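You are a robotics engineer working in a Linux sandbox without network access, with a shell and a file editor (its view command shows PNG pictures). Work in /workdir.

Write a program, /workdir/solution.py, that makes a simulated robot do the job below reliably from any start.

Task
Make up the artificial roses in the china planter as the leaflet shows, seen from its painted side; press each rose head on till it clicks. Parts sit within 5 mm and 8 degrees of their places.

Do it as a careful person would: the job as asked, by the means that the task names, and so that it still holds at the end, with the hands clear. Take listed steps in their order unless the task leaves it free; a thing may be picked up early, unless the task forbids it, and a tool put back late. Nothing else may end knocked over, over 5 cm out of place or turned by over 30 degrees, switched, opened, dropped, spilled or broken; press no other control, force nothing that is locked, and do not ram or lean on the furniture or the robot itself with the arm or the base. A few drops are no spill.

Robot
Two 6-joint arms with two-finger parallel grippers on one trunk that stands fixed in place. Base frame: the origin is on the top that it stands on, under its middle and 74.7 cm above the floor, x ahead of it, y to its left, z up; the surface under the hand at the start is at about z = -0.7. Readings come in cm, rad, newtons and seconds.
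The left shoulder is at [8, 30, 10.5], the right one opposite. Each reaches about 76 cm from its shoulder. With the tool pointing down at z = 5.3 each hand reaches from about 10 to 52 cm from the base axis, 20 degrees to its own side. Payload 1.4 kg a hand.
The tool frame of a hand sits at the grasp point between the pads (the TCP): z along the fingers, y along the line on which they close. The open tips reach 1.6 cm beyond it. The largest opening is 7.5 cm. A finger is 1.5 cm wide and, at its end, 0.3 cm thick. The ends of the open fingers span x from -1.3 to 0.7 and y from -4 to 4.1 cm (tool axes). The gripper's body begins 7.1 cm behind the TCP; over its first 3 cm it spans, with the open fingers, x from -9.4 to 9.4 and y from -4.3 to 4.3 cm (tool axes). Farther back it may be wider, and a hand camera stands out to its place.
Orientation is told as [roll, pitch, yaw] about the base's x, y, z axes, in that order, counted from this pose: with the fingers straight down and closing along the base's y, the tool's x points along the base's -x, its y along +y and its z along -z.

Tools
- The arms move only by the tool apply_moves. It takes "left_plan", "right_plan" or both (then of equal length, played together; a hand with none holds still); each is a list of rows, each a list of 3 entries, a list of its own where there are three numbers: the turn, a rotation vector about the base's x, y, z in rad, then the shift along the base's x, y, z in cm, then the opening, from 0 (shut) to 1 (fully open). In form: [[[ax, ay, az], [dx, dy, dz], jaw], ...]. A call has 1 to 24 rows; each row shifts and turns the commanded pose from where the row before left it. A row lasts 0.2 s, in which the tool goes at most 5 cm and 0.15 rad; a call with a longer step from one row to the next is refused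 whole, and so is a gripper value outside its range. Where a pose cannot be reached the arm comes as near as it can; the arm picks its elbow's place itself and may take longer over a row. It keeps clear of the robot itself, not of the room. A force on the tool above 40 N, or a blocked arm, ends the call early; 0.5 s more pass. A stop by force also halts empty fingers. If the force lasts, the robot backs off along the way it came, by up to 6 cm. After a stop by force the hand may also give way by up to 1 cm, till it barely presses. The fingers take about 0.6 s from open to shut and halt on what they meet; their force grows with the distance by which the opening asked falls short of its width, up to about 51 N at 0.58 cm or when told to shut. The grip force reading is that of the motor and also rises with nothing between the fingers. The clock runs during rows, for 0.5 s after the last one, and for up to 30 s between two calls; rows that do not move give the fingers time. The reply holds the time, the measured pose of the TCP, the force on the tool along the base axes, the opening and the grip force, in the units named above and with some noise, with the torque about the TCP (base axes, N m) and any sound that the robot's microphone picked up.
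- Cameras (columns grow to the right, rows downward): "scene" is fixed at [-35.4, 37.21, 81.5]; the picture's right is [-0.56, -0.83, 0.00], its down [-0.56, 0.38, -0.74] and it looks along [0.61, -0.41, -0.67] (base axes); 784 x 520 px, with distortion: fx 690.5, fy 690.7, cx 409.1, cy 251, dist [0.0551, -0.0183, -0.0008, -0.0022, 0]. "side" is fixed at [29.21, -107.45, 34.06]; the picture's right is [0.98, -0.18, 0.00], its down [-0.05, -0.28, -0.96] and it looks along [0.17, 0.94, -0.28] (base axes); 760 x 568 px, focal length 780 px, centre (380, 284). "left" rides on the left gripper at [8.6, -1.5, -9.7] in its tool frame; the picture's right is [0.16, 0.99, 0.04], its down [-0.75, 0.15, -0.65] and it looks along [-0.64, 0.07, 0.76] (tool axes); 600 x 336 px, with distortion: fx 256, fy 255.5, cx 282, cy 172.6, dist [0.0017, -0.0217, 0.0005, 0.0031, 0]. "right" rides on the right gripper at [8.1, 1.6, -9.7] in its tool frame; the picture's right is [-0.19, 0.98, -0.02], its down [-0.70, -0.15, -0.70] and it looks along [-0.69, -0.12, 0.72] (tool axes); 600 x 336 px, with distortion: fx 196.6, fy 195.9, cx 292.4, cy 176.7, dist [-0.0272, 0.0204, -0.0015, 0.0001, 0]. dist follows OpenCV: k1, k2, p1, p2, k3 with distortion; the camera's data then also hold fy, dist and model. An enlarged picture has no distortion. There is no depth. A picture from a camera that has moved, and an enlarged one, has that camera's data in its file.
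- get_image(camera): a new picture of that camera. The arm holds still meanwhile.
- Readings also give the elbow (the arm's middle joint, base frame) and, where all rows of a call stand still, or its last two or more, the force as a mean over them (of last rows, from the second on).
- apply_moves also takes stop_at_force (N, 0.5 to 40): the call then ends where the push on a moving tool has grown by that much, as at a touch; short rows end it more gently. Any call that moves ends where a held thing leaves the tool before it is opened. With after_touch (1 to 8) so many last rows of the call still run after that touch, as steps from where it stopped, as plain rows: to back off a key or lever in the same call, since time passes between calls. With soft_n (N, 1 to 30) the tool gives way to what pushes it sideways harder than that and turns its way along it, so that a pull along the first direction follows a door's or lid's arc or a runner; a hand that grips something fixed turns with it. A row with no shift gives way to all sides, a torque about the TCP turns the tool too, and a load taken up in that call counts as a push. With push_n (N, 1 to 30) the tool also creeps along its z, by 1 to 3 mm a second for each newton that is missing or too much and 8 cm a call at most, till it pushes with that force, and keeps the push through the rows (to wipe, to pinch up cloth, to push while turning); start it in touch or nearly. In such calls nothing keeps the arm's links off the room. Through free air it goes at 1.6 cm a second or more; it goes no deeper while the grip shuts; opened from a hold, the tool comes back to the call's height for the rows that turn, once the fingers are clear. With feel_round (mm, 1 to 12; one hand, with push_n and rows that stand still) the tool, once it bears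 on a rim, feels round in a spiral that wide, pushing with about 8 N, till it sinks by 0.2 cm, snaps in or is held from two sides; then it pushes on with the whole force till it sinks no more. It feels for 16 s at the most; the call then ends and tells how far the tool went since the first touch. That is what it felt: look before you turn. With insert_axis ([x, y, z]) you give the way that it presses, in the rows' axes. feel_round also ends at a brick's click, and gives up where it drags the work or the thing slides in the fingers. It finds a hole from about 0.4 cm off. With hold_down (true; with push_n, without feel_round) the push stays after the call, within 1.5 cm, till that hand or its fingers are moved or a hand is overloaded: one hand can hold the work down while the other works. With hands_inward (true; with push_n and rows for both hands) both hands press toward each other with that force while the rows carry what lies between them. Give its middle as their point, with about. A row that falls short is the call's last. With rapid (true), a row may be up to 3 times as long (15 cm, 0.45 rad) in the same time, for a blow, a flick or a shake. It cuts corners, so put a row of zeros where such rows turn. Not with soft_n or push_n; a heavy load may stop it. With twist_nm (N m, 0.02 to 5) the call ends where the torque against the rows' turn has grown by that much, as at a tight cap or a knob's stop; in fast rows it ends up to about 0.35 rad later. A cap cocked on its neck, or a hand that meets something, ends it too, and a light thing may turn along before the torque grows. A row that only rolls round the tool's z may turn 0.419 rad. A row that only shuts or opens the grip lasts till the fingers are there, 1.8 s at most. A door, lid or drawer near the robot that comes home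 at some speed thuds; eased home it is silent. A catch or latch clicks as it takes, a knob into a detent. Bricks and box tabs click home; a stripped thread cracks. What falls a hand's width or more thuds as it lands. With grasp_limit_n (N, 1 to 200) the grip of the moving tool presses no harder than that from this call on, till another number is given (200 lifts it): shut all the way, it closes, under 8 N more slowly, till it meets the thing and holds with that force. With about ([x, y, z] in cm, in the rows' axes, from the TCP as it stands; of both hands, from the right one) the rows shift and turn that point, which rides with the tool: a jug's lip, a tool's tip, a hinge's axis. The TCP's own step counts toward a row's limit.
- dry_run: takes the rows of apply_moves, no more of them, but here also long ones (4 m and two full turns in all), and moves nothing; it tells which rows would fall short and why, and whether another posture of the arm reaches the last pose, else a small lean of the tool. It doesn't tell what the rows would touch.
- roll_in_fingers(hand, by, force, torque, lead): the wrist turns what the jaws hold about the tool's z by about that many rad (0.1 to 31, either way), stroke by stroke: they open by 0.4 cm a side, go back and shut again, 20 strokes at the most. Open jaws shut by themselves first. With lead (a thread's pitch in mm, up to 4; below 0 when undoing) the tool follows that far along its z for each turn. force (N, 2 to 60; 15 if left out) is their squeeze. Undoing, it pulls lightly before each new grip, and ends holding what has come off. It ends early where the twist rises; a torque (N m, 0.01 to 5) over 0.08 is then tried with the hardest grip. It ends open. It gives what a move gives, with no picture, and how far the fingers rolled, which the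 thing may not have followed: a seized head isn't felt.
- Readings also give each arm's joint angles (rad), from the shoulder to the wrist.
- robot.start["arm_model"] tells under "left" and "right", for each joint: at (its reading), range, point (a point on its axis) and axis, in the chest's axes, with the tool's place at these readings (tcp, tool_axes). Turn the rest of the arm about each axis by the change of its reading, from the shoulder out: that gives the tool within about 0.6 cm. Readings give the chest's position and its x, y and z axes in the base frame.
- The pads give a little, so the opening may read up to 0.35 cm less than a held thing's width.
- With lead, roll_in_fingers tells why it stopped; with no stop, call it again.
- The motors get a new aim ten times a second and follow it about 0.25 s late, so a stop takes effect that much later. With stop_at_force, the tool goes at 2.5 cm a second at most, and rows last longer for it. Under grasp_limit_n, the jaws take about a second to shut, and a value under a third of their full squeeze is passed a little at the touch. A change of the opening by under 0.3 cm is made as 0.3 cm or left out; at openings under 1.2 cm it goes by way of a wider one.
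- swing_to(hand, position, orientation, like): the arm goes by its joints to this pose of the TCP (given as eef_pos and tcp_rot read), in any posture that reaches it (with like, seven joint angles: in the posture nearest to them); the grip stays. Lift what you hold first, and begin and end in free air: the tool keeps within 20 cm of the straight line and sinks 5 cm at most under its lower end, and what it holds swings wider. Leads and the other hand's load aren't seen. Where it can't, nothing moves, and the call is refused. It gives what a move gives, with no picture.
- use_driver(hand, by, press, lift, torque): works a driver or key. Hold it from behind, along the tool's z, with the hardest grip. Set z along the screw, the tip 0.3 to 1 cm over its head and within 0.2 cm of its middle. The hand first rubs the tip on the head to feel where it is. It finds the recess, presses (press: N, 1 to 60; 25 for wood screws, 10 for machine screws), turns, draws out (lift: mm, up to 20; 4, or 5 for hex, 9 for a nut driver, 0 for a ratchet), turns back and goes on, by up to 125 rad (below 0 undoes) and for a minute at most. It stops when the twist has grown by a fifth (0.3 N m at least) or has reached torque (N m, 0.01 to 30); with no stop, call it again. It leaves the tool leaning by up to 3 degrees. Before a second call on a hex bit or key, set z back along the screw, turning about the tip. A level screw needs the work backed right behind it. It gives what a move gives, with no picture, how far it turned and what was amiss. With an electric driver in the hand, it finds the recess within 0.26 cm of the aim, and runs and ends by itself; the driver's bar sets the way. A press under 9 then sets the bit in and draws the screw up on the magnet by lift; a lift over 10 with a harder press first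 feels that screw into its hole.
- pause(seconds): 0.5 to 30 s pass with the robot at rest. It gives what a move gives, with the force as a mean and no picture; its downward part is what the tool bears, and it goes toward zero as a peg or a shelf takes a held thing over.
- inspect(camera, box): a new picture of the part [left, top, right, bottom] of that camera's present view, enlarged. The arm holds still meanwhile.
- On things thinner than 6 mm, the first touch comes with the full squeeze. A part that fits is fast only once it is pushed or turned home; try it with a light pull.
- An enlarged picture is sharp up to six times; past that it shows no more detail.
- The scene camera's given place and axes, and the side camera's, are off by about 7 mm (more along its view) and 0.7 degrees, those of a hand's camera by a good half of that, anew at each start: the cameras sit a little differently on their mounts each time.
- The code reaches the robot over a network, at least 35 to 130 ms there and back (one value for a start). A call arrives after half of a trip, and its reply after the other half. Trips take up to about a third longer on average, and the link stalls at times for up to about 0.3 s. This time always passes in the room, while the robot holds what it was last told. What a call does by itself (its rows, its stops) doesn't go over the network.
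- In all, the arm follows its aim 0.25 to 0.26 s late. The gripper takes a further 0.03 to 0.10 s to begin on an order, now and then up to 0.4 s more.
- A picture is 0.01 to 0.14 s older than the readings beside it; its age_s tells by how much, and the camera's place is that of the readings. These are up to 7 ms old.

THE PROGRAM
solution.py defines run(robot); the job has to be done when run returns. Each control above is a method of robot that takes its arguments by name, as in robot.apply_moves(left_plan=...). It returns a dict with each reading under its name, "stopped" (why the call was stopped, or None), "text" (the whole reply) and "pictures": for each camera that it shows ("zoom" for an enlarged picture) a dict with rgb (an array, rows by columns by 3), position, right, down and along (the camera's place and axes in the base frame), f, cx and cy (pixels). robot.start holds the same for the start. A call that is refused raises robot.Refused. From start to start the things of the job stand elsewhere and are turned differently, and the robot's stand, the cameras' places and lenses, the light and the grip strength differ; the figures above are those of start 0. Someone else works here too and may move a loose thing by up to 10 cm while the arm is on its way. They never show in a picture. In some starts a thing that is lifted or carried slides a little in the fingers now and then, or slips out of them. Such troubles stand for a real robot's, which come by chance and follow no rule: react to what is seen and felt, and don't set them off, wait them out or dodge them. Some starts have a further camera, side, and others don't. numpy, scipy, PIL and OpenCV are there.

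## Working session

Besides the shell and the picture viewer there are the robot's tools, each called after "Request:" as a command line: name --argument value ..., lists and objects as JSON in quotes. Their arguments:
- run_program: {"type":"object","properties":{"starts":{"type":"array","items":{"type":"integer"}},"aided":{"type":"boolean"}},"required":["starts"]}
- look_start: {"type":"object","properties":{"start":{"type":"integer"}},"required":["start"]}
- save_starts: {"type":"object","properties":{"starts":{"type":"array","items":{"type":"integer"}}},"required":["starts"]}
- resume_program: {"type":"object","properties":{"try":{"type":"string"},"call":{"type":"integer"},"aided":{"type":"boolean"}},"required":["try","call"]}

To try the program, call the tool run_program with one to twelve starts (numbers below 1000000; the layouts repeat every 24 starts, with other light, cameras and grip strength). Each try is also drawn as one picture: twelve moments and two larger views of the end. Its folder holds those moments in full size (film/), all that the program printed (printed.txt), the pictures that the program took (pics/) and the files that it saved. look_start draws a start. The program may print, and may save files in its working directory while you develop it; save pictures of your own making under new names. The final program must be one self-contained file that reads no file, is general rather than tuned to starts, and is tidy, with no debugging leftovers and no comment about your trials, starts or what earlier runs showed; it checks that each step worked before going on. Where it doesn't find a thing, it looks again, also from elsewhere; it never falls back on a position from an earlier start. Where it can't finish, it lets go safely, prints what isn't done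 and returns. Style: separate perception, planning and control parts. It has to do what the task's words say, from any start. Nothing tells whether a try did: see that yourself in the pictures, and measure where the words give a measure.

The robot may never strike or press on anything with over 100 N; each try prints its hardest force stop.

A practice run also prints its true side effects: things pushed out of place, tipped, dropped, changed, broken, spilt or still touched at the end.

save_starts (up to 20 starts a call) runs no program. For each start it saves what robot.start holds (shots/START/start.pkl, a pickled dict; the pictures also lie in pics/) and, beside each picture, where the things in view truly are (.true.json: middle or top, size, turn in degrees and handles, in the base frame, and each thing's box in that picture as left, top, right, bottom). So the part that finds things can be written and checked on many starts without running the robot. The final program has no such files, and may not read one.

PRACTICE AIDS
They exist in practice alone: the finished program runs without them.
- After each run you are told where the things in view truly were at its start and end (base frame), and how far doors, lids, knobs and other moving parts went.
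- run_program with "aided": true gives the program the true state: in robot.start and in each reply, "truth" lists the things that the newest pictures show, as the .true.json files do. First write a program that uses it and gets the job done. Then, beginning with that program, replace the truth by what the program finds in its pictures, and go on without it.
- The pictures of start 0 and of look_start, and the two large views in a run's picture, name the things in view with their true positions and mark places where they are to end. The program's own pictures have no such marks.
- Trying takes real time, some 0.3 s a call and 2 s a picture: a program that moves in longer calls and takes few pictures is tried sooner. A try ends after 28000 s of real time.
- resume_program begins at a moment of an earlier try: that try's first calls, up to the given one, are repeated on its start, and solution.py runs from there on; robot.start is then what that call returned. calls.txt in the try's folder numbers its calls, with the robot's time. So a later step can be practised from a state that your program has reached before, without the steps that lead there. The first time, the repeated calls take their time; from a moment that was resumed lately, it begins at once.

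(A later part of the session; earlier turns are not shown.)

Request:
run_program --starts '[0,2,9,1,4,5,8,13]' --aided true

```text
start 0: the program ran to its end; ended at 1489 s after 898 calls; force stops 0; side effects: none; picture: runs/029_start0/film.png
truly, at the start (base frame, cm): china planter middle [39.2, -20.8, 2.2], turned -81.0 degrees; stem block middle [23.0, -24.7, 2.4], turned -71.0 degrees; short flower stem middle [40.9, 13.1, 5.7], turned -80.0 degrees; medium flower stem middle [42.4, 5.0, 7.4], turned -80.0 degrees; leaf pair middle [50.2, 3.3, 0.2], turned -171.0 degrees; long flower stem middle [39.2, 21.3, 9.1], turned -80.0 degrees; leaf pair middle [14.9, 14.4, 0.2], turned 76.0 degrees; medium flower stem middle [40.2, 17.2, 7.4], turned -80.0 degrees; leaf pair middle [24.5, 30.1, 0.2], turned -115.0 degrees; short flower stem middle [41.6, 9.1, 5.7], turned -80.0 degrees; yellow rose head middle [50.1, -20.1, 1.0], turned 112.0 degrees; white rose head middle [63.2, -41.9, 1.0], turned 136.0 degrees; blue rose head middle [34.6, -36.6, 1.0], turned 9.0 degrees; red rose head middle [56.5, -33.3, 1.0], turned 170.0 degrees; pink rose head middle [31.6, -48.1, 1.0], turned -133.0 degrees; rose planter leaflet middle [67.7, -8.5, 13.1], turned -79.0 degrees
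truly, at the end (base frame, cm): china planter middle [39.2, -20.9, 2.2], turned -81.0 degrees; stem block middle [39.2, -20.9, 3.4], turned 99.0 degrees; short flower stem middle [37.5, -11.2, 6.1], turned -84.0 degrees; medium flower stem middle [40.0, -25.7, 7.8], turned -99.0 degrees; leaf pair middle [38.3, -16.0, 10.7], turned 102.0 degrees; long flower stem middle [39.3, -21.0, 9.5], turned -113.0 degrees; leaf pair middle [40.0, -25.7, 10.7], turned -78.0 degrees; medium flower stem middle [38.3, -16.0, 7.8], turned -98.0 degrees; leaf pair middle [39.4, -21.1, 14.1], turned 101.0 degrees; short flower stem middle [40.7, -30.7, 6.1], turned -99.0 degrees; yellow rose head middle [37.5, -11.2, 12.7], turned 123.0 degrees; white rose head middle [38.3, -16.0, 16.1], turned -155.0 degrees; blue rose head middle [39.6, -21.2, 19.4], turned 22.0 degrees; red rose head middle [40.0, -25.7, 16.1], turned -164.0 degrees; pink rose head middle [40.6, -30.7, 12.7], turned -123.0 degrees

start 2: the program did not end by itself; ended at 135 s after 99 calls; force stops 0; side effects: none; picture: runs/029_start2/film.png
truly, at the start (base frame, cm): china planter middle [36.4, -1.9, 2.6], turned -97.0 degrees; stem block middle [20.1, -16.9, 2.7], turned -118.0 degrees; short flower stem middle [43.2, 9.7, 5.9], turned -90.0 degrees; medium flower stem middle [43.2, 21.5, 7.5], turned -90.0 degrees; leaf pair middle [48.6, 8.9, 0.7], turned -15.0 degrees; long flower stem middle [42.9, 25.4, 9.1], turned -90.0 degrees; leaf pair middle [18.4, 14.2, 0.7], turned -142.0 degrees; medium flower stem middle [43.2, 13.6, 7.5], turned -90.0 degrees; leaf pair middle [26.0, 36.9, 0.7], turned -82.0 degrees; short flower stem middle [43.2, 17.5, 5.9], turned -90.0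 degrees; blue rose head middle [39.5, -49.5, 2.4], turned -38.0 degrees; yellow rose head middle [15.3, -36.6, 1.5], turned -121.0 degrees; white rose head middle [44.7, -28.2, 1.5], turned -9.0 degrees; red rose head middle [34.7, -35.7, 2.4], turned -149.0 degrees; pink rose head middle [46.7, -59.8, 1.5], turned -97.0 degrees; rose planter leaflet middle [64.1, -8.9, 13.6], turned -91.0 degrees
truly, at the end (base frame, cm): china planter middle [36.4, -1.9, 2.6], turned -97.0 degrees; stem block middle [20.1, -16.9, 2.7], turned -118.0 degrees; short flower stem middle [43.2, 9.7, 5.9], turned -90.0 degrees; medium flower stem middle [43.2, 21.5, 7.5], turned -90.0 degrees; leaf pair middle [48.6, 8.9, 0.7], turned -15.0 degrees; long flower stem middle [42.9, 25.4, 9.1], turned -90.0 degrees; leaf pair middle [18.4, 14.2, 0.7], turned -142.0 degrees; medium flower stem middle [43.2, 13.6, 7.5], turned -90.0 degrees; leaf pair middle [26.0, 36.9, 0.7], turned -82.0 degrees; short flower stem middle [43.2, 17.5, 5.9], turned -90.0 degrees; blue rose head middle [39.5, -49.5, 2.4], turned -38.0 degrees; yellow rose head middle [15.3, -36.6, 1.5], turned -121.0 degrees; white rose head middle [44.7, -28.2, 1.5], turned -9.0 degrees; red rose head middle [34.7, -35.7, 2.4], turned -149.0 degrees; pink rose head middle [46.7, -59.8, 1.5], turned -97.0 degrees

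start 9: the program did not end by itself; ended at 144 s after 101 calls; force stops 0; side effects: none; picture: runs/029_start9/film.png
truly, at the start (base frame, cm): china planter middle [48.2, 18.9, 2.3], turned -89.0 degrees; stem block middle [31.2, 24.0, 2.5], turned 79.0 degrees; short flower stem middle [50.7, 55.2, 6.0], turned -96.0 degrees; medium flower stem middle [49.7, 46.7, 7.7], turned -96.0 degrees; leaf pair middle [41.6, 64.2, 0.3], turned -73.0 degrees; long flower stem middle [50.8, 59.4, 9.4], turned -96.0 degrees; leaf pair middle [14.4, 41.2, 0.3], turned -133.0 degrees; medium flower stem middle [50.2, 50.9, 7.7], turned -96.0 degrees; leaf pair middle [35.3, 46.4, 1.3], turned -92.0 degrees; short flower stem middle [49.2, 42.5, 6.0], turned -96.0 degrees; blue rose head middle [49.6, -8.0, 1.2], turned 128.0 degrees; pink rose head middle [39.5, -3.3, 2.2], turned -100.0 degrees; red rose head middle [35.7, -29.4, 1.2], turned -8.0 degrees; yellow rose head middle [41.1, -16.3, 2.2], turned 134.0 degrees; white rose head middle [25.2, -3.0, 1.2], turned -59.0 degrees
truly, at the end (base frame, cm): china planter middle [48.2, 18.9, 2.3], turned -89.0 degrees; stem block middle [31.2, 24.0, 2.5], turned 79.0 degrees; short flower stem middle [50.7, 55.2, 6.0], turned -96.0 degrees; medium flower stem middle [49.7, 46.7, 7.7], turned -96.0 degrees; leaf pair middle [41.6, 64.2, 0.3], turned -73.0 degrees; long flower stem middle [50.8, 59.4, 9.4], turned -96.0 degrees; leaf pair middle [14.4, 41.2, 0.3], turned -133.0 degrees; medium flower stem middle [50.2, 50.9, 7.7], turned -96.0 degrees; leaf pair middle [35.3, 46.4, 1.3], turned -92.0 degrees; short flower stem middle [49.2, 42.5, 6.0], turned -96.0 degrees; blue rose head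 middle [49.6, -8.0, 1.2], turned 128.0 degrees; pink rose head middle [39.5, -3.3, 2.2], turned -100.0 degrees; red rose head middle [35.7, -29.4, 1.2], turned -8.0 degrees; yellow rose head middle [41.1, -16.3, 2.2], turned 134.0 degrees; white rose head middle [25.2, -3.0, 1.2], turned -59.0 degrees

start 1: the program ran to its end; ended at 1523 s after 892 calls; force stops 0; side effects: none; picture: runs/029_start1/film.png
truly, at the start (base frame, cm): china planter middle [40.8, -10.1, 2.9], turned 99.0 degrees; stem block middle [22.2, -16.3, 3.1], turned -89.0 degrees; short flower stem middle [45.5, 20.7, 6.6], turned -92.0 degrees; medium flower stem middle [45.1, 7.9, 8.3], turned -92.0 degrees; leaf pair middle [28.5, 31.4, 0.9], turned 156.0 degrees; long flower stem middle [45.3, 25.0, 10.0], turned -92.0 degrees; leaf pair middle [24.2, 0.5, 0.9], turned 91.0 degrees; medium flower stem middle [45.3, 16.5, 8.3], turned -92.0 degrees; leaf pair middle [12.5, 0.8, 0.9], turned -179.0 degrees; short flower stem middle [45.2, 12.2, 6.6], turned -92.0 degrees; yellow rose head middle [12.1, -42.8, 1.7], turned -178.0 degrees; white rose head middle [36.1, -30.8, 1.7], turned -56.0 degrees; blue rose head middle [18.9, -35.2, 1.7], turned 160.0 degrees; red rose head middle [50.5, -33.0, 1.7], turned 24.0 degrees; pink rose head middle [36.7, -43.0, 2.7], turned -128.0 degrees; rose planter leaflet middle [66.2, -18.4, 13.4], turned -92.0 degrees
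truly, at the end (base frame, cm): china planter middle [40.8, -10.1, 2.9], turned 99.0 degrees; stem block middle [40.8, -10.1, 4.1], turned -80.0 degrees; short flower stem middle [39.0, 0.0, 7.0], turned -140.0 degrees; medium flower stem middle [41.6, -15.1, 8.7], turned -95.0 degrees; leaf pair middle [40.8, -10.0, 15.2], turned -83.0 degrees; long flower stem middle [40.8, -10.0, 10.4], turned -139.0 degrees; leaf pair middle [39.8, -5.3, 11.7], turned 98.0 degrees; medium flower stem middle [39.8, -5.2, 8.7], turned -155.0 degrees; leaf pair middle [41.6, -15.1, 11.7], turned 100.0 degrees; short flower stem middle [42.4, -20.1, 7.0], turned -95.0 degrees; yellow rose head middle [42.4, -20.1, 13.8], turned -95.0 degrees; white rose head middle [41.6, -15.1, 17.2], turned -4.0 degrees; blue rose head middle [40.8, -9.9, 20.7], turned -71.0 degrees; red rose head middle [39.8, -5.4, 17.2], turned 96.0 degrees; pink rose head middle [39.0, 0.0, 13.8], turned -41.0 degrees

start 4: the program did not end by itself; ended at 128 s after 102 calls; force stops 0; side effects: none; picture: runs/029_start4/film.png
truly, at the start (base frame, cm): china planter middle [30.8, 10.6, 2.0], turned -79.0 degrees; stem block middle [21.6, 4.6, 2.2], turned 95.0 degrees; short flower stem middle [31.7, 30.6, 5.5], turned -78.0 degrees; medium flower stem middle [29.1, 42.5, 7.1], turned -78.0 degrees; leaf pair middle [-1.1, 8.7, 0.1], turned -66.0 degrees; long flower stem middle [28.0, 46.4, 8.7], turned -78.0 degrees; leaf pair middle [15.3, 53.8, 0.1], turned 152.0 degrees; medium flower stem middle [30.8, 34.6, 7.1], turned -78.0 degrees; leaf pair middle [21.0, 41.6, 0.1], turned 122.0 degrees; short flower stem middle [30.0, 38.5, 5.5], turned -78.0 degrees; yellow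 rose head middle [43.1, -2.5, 0.9], turned -171.0 degrees; blue rose head middle [20.9, -34.2, 0.9], turned 159.0 degrees; red rose head middle [40.1, 18.4, 0.9], turned 102.0 degrees; white rose head middle [18.2, -23.1, 0.9], turned -131.0 degrees; pink rose head middle [37.4, -16.2, 1.9], turned -169.0 degrees
truly, at the end (base frame, cm): china planter middle [30.8, 10.6, 2.0], turned -79.0 degrees; stem block middle [21.6, 4.6, 2.2], turned 95.0 degrees; short flower stem middle [31.7, 30.6, 5.5], turned -78.0 degrees; medium flower stem middle [29.1, 42.5, 7.1], turned -78.0 degrees; leaf pair middle [-1.1, 8.7, 0.1], turned -66.0 degrees; long flower stem middle [28.0, 46.4, 8.7], turned -78.0 degrees; leaf pair middle [15.3, 53.8, 0.1], turned 152.0 degrees; medium flower stem middle [30.8, 34.6, 7.1], turned -78.0 degrees; leaf pair middle [21.0, 41.6, 0.1], turned 122.0 degrees; short flower stem middle [30.0, 38.5, 5.5], turned -78.0 degrees; yellow rose head middle [43.1, -2.5, 0.9], turned -171.0 degrees; blue rose head middle [20.9, -34.2, 0.9], turned 159.0 degrees; red rose head middle [40.1, 18.4, 0.9], turned 102.0 degrees; white rose head middle [18.2, -23.1, 0.9], turned -131.0 degrees; pink rose head middle [37.4, -16.2, 1.9], turned -169.0 degrees

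start 5: the program ran to its end; ended at 1492 s after 889 calls; force stops 0; side effects: none; picture: runs/029_start5/film.png
truly, at the start (base frame, cm): china planter middle [37.8, -24.8, 2.0], turned -93.0 degrees; stem block middle [17.5, -21.3, 2.2], turned -86.0 degrees; short flower stem middle [41.7, 12.5, 5.5], turned -90.0 degrees; medium flower stem middle [41.8, 0.4, 7.1], turned -90.0 degrees; leaf pair middle [35.0, 7.4, 0.1], turned 166.0 degrees; long flower stem middle [41.4, 16.6, 8.8], turned -90.0 degrees; leaf pair middle [25.3, -6.2, 0.1], turned -101.0 degrees; medium flower stem middle [41.7, 8.3, 7.1], turned -90.0 degrees; leaf pair middle [18.5, 3.2, 0.1], turned 104.0 degrees; short flower stem middle [41.8, 4.4, 5.5], turned -90.0 degrees; yellow rose head middle [9.7, -52.1, 0.9], turned -131.0 degrees; white rose head middle [55.7, -62.5, 0.9], turned 150.0 degrees; blue rose head middle [51.6, -52.2, 0.9], turned 117.0 degrees; red rose head middle [29.5, -67.0, 0.9], turned -169.0 degrees; pink rose head middle [47.0, -30.3, 0.9], turned 33.0 degrees; rose planter leaflet middle [63.3, -20.7, 13.5], turned -92.0 degrees
truly, at the end (base frame, cm): china planter middle [37.8, -24.8, 2.0], turned -93.0 degrees; stem block middle [37.9, -24.7, 3.2], turned -93.0 degrees; short flower stem middle [38.4, -15.1, 5.9], turned -119.0 degrees; medium flower stem middle [38.2, -19.9, 7.5], turned -138.0 degrees; leaf pair middle [38.2, -19.9, 10.3], turned 87.0 degrees; long flower stem middle [37.8, -24.9, 9.1], turned -137.0 degrees; leaf pair middle [37.6, -29.5, 10.3], turned -93.0 degrees; medium flower stem middle [37.6, -29.5, 7.5], turned -123.0 degrees; leaf pair middle [37.9, -24.9, 13.6], turned 89.0 degrees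; short flower stem middle [37.4, -34.3, 5.9], turned -139.0 degrees; yellow rose head middle [38.4, -15.1, 12.3], turned 33.0 degrees; white rose head middle [38.2, -19.9, 15.6], turned -122.0 degrees; blue rose head middle [37.9, -25.1, 18.8], turned 2.0 degrees; red rose head middle [37.6, -29.5, 15.6], turned -65.0 degrees; pink rose head middle [37.4, -34.3, 12.3], turned -19.0 degrees

start 8: the program ran to its end; ended at 2635 s after 1589 calls; force stops 0; side effects: none; picture: runs/029_start8/film.png
truly, at the start (base frame, cm): china planter middle [29.3, 5.0, 1.8], turned -118.0 degrees; stem block middle [23.8, 22.6, 2.0], turned 59.0 degrees; short flower stem middle [53.3, 29.7, 5.1], turned -121.0 degrees; medium flower stem middle [49.3, 23.1, 6.7], turned -121.0 degrees; leaf pair middle [36.6, 25.2, 0.0], turned 177.0 degrees; long flower stem middle [57.1, 36.5, 8.3], turned -121.0 degrees; leaf pair middle [69.6, 32.9, 0.0], turned 169.0 degrees; medium flower stem middle [55.4, 33.0, 6.7], turned -121.0 degrees; leaf pair middle [27.1, 48.2, 0.0], turned 177.0 degrees; short flower stem middle [51.3, 26.4, 5.1], turned -121.0 degrees; yellow rose head middle [18.7, -21.2, 1.7], turned 91.0 degrees; red rose head middle [44.6, 5.9, 0.7], turned -32.0 degrees; white rose head middle [35.2, -7.5, 0.7], turned 11.0 degrees; pink rose head middle [41.9, -24.5, 0.7], turned 113.0 degrees; blue rose head middle [-0.5, -10.9, 0.7], turned 116.0 degrees; rose planter leaflet middle [59.8, -2.0, 13.1], turned -123.0 degrees
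truly, at the end (base frame, cm): china planter middle [29.2, 5.0, 1.8], turned -118.0 degrees; stem block middle [29.1, 5.0, 5.1], turned 62.0 degrees; short flower stem middle [53.3, 29.7, 5.1], turned -121.0 degrees; medium flower stem middle [49.3, 23.1, 6.7], turned -121.0 degrees; leaf pair middle [36.6, 25.2, 0.0], turned 177.0 degrees; long flower stem middle [57.1, 36.5, 8.3], turned -121.0 degrees; leaf pair middle [69.6, 32.9, 0.0], turned 169.0 degrees; medium flower stem middle [55.4, 33.0, 6.7], turned -121.0 degrees; leaf pair middle [27.1, 48.2, 0.0], turned 177.0 degrees; short flower stem middle [51.3, 26.4, 5.1], turned -121.0 degrees; yellow rose head middle [18.7, -21.2, 1.7], turned 91.0 degrees; red rose head middle [44.6, 5.9, 0.7], turned -32.0 degrees; white rose head middle [35.2, -7.5, 0.7], turned 11.0 degrees; pink rose head middle [41.9, -24.5, 0.7], turned 113.0 degrees; blue rose head middle [-0.5, -10.9, 0.7], turned 116.0 degrees
The roses are not made up: the block was not found
Not done: the block is not in its place
Not done: the long stem is not in its place
Not done: the medium stem is not in its place
Not done: the medium stem is not in its place
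Not done: the short stem is not in its place
Not done: the short stem is not in its place
Not done: the leaf is not in its place
Not done: the leaf is not in its place
Not done: the leaf is not in its place
Not done: the yellow rose is not in its place
Not done: the blue rose is not in its place
Not done: the red rose is not in its place
Not done: the pink rose is not in its place
Not done: the white rose is not in its place

start 13: the program ran to its end; ended at 3033 s after 1827 calls; force stops 0; side effects: none; picture: runs/029_start13/film.png
truly, at the start (base frame, cm): china planter middle [34.7, 10.6, 2.7], turned -42.0 degrees; stem block middle [12.4, 5.9, 2.9], turned 108.0 degrees; short flower stem middle [34.1, 31.6, 6.6], turned -76.0 degrees; medium flower stem middle [30.9, 44.6, 8.4], turned -76.0 degrees; leaf pair middle [31.7, 57.7, 0.7], turned -18.0 degrees; long flower stem middle [30.4, 48.7, 10.2], turned -66.0 degrees; leaf pair middle [37.6, 35.0, 0.6], turned -168.0 degrees; medium flower stem middle [33.0, 35.9, 8.4], turned -76.0 degrees; leaf pair middle [18.3, 40.7, 1.7], turned 28.0 degrees; short flower stem middle [32.0, 40.3, 6.6], turned -76.0 degrees; blue rose head middle [55.5, -8.0, 1.5], turned 158.0 degrees; yellow rose head middle [42.3, -40.0, 1.5], turned 80.0 degrees; white rose head middle [36.3, -14.0, 2.5], turned -89.0 degrees; red rose head middle [23.3, -21.8, 1.5], turned -98.0 degrees; pink rose head middle [52.4, -32.0, 1.5], turned 68.0 degrees
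truly, at the end (base frame, cm): china planter middle [33.8, 10.9, 2.7], turned -44.0 degrees; stem block middle [33.9, 10.8, 4.0], turned 136.0 degrees; short flower stem middle [41.6, 3.4, 7.0], turned -66.0 degrees; medium flower stem middle [37.7, 7.1, 8.8], turned -29.0 degrees; leaf pair middle [34.0, 10.8, 15.6], turned -51.0 degrees; long flower stem middle [33.9, 10.8, 10.7], turned -179.0 degrees; leaf pair middle [30.0, 14.6, 12.0], turned -40.0 degrees; medium flower stem middle [30.0, 14.6, 8.8], turned -136.0 degrees; leaf pair middle [37.7, 7.1, 12.0], turned 67.0 degrees; short flower stem middle [26.1, 18.3, 7.0], turned -132.0 degrees; blue rose head middle [26.2, 18.5, 14.2], turned 160.0 degrees; yellow rose head middle [42.3, -40.0, 1.5], turned 80.0 degrees; white rose head middle [36.3, -14.0, 2.5], turned -89.0 degrees; red rose head middle [12.3, 110.1, 2.2], turned 128.0 degrees; pink rose head middle [41.4, 3.3, 14.2], turned 149.0 degrees
The roses are not made up: the pink rose was not found
Not done: the pink rose is not in its place
Not done: the yellow rose is not in its place
Not done: the red rose is not in its place
Not done: the white rose is not in its place
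```

```bash
cd /workdir; free -m; cat /sys/fs/cgroup/memory.max 2>/dev/null; for s in 2 9 4; do ls runs/029_start$s; cat runs/029_start$s/printed.txt | tail -5; tail -2 runs/029_start$s/notes.txt | cut -c1-150; done; for s in 0 1 5 8 13; do echo == $s; tail -1 runs/029_start$s/notes.txt; grep -c MISS runs/029_start$s/notes.txt; grep "TROUBLE" runs/029_start$s/notes.txt | cut -c1-100; done; python3 dev/events.py '029*' | cut -c1-200 | head -30
```

```text
               total        used        free      shared  buff/cache   available
Mem:            3984         351        3656          13         201        3633
Swap:              0           0           0
calls.pkl
calls.txt
film
film.png
notes.txt
pics
printed.txt
snaps.pkl
solution.py
[348|44|99] yellow rose [0.56, 0.0, 0.0] [1.02]
[356|47|99] blue rose [0.72, 0.0, 0.0] [1.2]
calls.pkl
calls.txt
film
film.png
notes.txt
pics
printed.txt
snaps.pkl
solution.py
[296|42|101] leaf [0.57, 0.29, 0.24] [1.18]
[301|44|101] red rose [0.87, 0.65, 0.0] [1.32, 1.06]
calls.pkl
calls.txt
film
film.png
notes.txt
pics
printed.txt
snaps.pkl
solution.py
[140|24|102] pink rose [0.39, 0.08, 0.02] [0.72]
[154|28|102] yellow rose [0.62, 0.0, 0.0] [1.08]
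== 0
[1896|99|898] END
4
[1234|83|587] TROUBLE the leaf is not where it was
== 1
[1990|90|892] END
4
[532|60|190] TROUBLE the block is not where it was
[1500|84|694] TROUBLE the yellow rose did not click
== 5
[1928|105|889] END
4
[1618|90|749] TROUBLE the blue rose is not where it was
== 8
[2574|155|1589] END
0
[871|77|380] TROUBLE the block was not found
[1106|87|537] TROUBLE the block was not found
[1323|97|695] TROUBLE the block was not found
[1523|106|841] TROUBLE the block was not found
[1729|116|987] TROUBLE the block was not found
[1951|126|1139] TROUBLE the block was not found
[2153|136|1285] TROUBLE the block was not found
[2363|145|1437] TROUBLE the block was not found
[2572|155|1588] TROUBLE the block was not found
== 13
[3720|274|1827] END
5
[1488|187|673] TROUBLE no free way for the left arm
[2378|205|1053] TROUBLE the pink rose was lost from sight
[2382|205|1054] TROUBLE the left arm stopped short: left hand out of reach, approached as far as the
[2424|206|1081] TROUBLE the hand did not get to the pink rose
[2808|215|1190] TROUBLE the pink rose was lost from sight
[3040|228|1353] TROUBLE the pink rose was not found
[3269|244|1519] TROUBLE the pink rose was not found
[3491|259|1671] TROUBLE the pink rose was not found
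[3714|274|1824] TROUBLE the pink rose was not found
029_start0 585 948.4 leaf pair [21.4, -20.1, 0.2] -139.0 0 -> [21.5, -11.4, 0.2] -138.0 0 hand 43 5
029_start1 128 207.7 stem block [22.2, -16.3, 3.1] -89.0 0 -> [16.6, -18.2, 3.1] -92.0 0 hand 14 16
029_start13 959 1628.4 leaf pair [35.3, 10.9, 15.6] -52.0 3 -> [34.4, 10.9, 15.6] -52.0 2 hand 13 13
029_start13 975 1649.5 stem block [34.6, 10.6, 4.0] 138.0 1 -> [34.2, 10.9, 4.8] 137.0 4 hand 18 18
029_start13 975 1649.5 short flower stem [42.4, 3.4, 7.0] -79.0 3 -> [41.7, 3.7, 8.4] -82.0 7 hand 8 10
029_start13 975 1649.5 medium flower stem [30.7, 14.2, 8.8] -129.0 0 -> [29.9, 14.6, 8.8] -129.0 3 hand 20 19
029_start13 975 1649.5 leaf pair [34.6, 10.5, 15.6] -52.0 0 -> [33.4, 11.1, 15.6] -52.0 3 hand 14 12
029_start13 975 1649.5 leaf pair [30.6, 14.2, 12.0] -45.0 0 -> [29.7, 14.6, 12.0] -45.0 3 hand 19 18
029_start13 975 1649.5 long flower stem [34.6, 10.6, 10.7] -177.0 0 -> [33.8, 11.0, 10.7] -177.0 3 hand 14 14
029_start13 975 1649.5 blue rose head [26.7, 17.8, 14.2] 160.0 0 -> [25.5, 18.2, 14.1] 160.0 4 hand 25 23
029_start13 1013 1688.7 short flower stem [41.3, 3.5, 7.7] -84.0 5 -> [41.2, 3.5, 8.5] -84.0 6 hand 9 9
029_start13 1054 1729.7  thud
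029_start13 1054 1729.7 short flower stem [41.2, 3.5, 8.2] -90.0 6 -> [41.5, 3.5, 7.0] -89.0 0 hand 9 9
029_start13 1054 1729.7 leaf pair [32.9, 10.8, 15.6] -53.0 4 -> [33.9, 11.0, 15.6] -52.0 0 hand 14 14
029_start13 1054 1729.7 red rose head [44.0, 3.0, 15.3] -35.0 61 -> [47.5, -6.7, 1.6] 123.0 28 hand 2 2
029_start13 1055 1731.3 red rose head [47.5, -6.7, 1.6] 123.0 28 -> [49.0, -6.9, 1.4] 111.0 46 hand 12 12
029_start13 1068 1758.0 leaf pair [33.8, 10.9, 15.6] -52.0 0 -> [34.2, 11.7, 15.6] -50.0 4 hand 8 9
029_start13 1068 1758.0 leaf pair [37.2, 7.2, 12.0] 61.0 2 -> [37.9, 7.9, 12.1] 70.0 4 hand 8 8
029_start13 1070 1760.7 leaf pair [34.2, 11.7, 15.6] -50.0 4 -> [33.7, 10.9, 15.6] -52.0 0 hand 9 8
029_start13 1070 1760.7 leaf pair [37.9, 7.9, 12.1] 70.0 4 -> [37.5, 7.0, 12.0] 70.0 0 hand 9 7
029_start13 1154 1907.9 leaf pair [37.8, 7.7, 12.0] 70.0 3 -> [37.8, 6.7, 12.0] 70.0 2 hand 8 7
029_start13 1155 1909.5 leaf pair [33.9, 10.3, 15.6] -52.0 2 -> [33.3, 11.0, 15.6] -52.0 2 hand 11 10
029_start13 1191 1959.1 leaf pair [33.8, 10.0, 15.6] -52.0 3 -> [34.0, 10.9, 15.6] -51.0 0 hand 9 11
029_start13 1191 1959.1 blue rose head [25.9, 17.6, 14.2] 160.0 3 -> [26.2, 18.5, 14.2] 160.0 1 hand 16 16
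029_start13 1191 1959.1 red rose head [40.7, 4.9, 17.0] -163.0 80 -> [30.0, 81.0, 2.3] 110.0 89 hand 1 4
029_start13 1192 1961.3 red rose head [30.0, 81.0, 2.3] 110.0 89 -> [4.4, 120.1, 2.2] -52.0 90 hand 80 80
029_start13 1193 1963.3 red rose head [4.4, 120.1, 2.2] -52.0 90 -> [12.2, 110.3, 2.2] 128.0 90 hand 121 121
029_start5 747 1222.5 blue rose head [51.6, -52.2, 0.9] 117.0 0 -> [47.4, -56.6, 0.9] 152.0 180 hand 32 5
```

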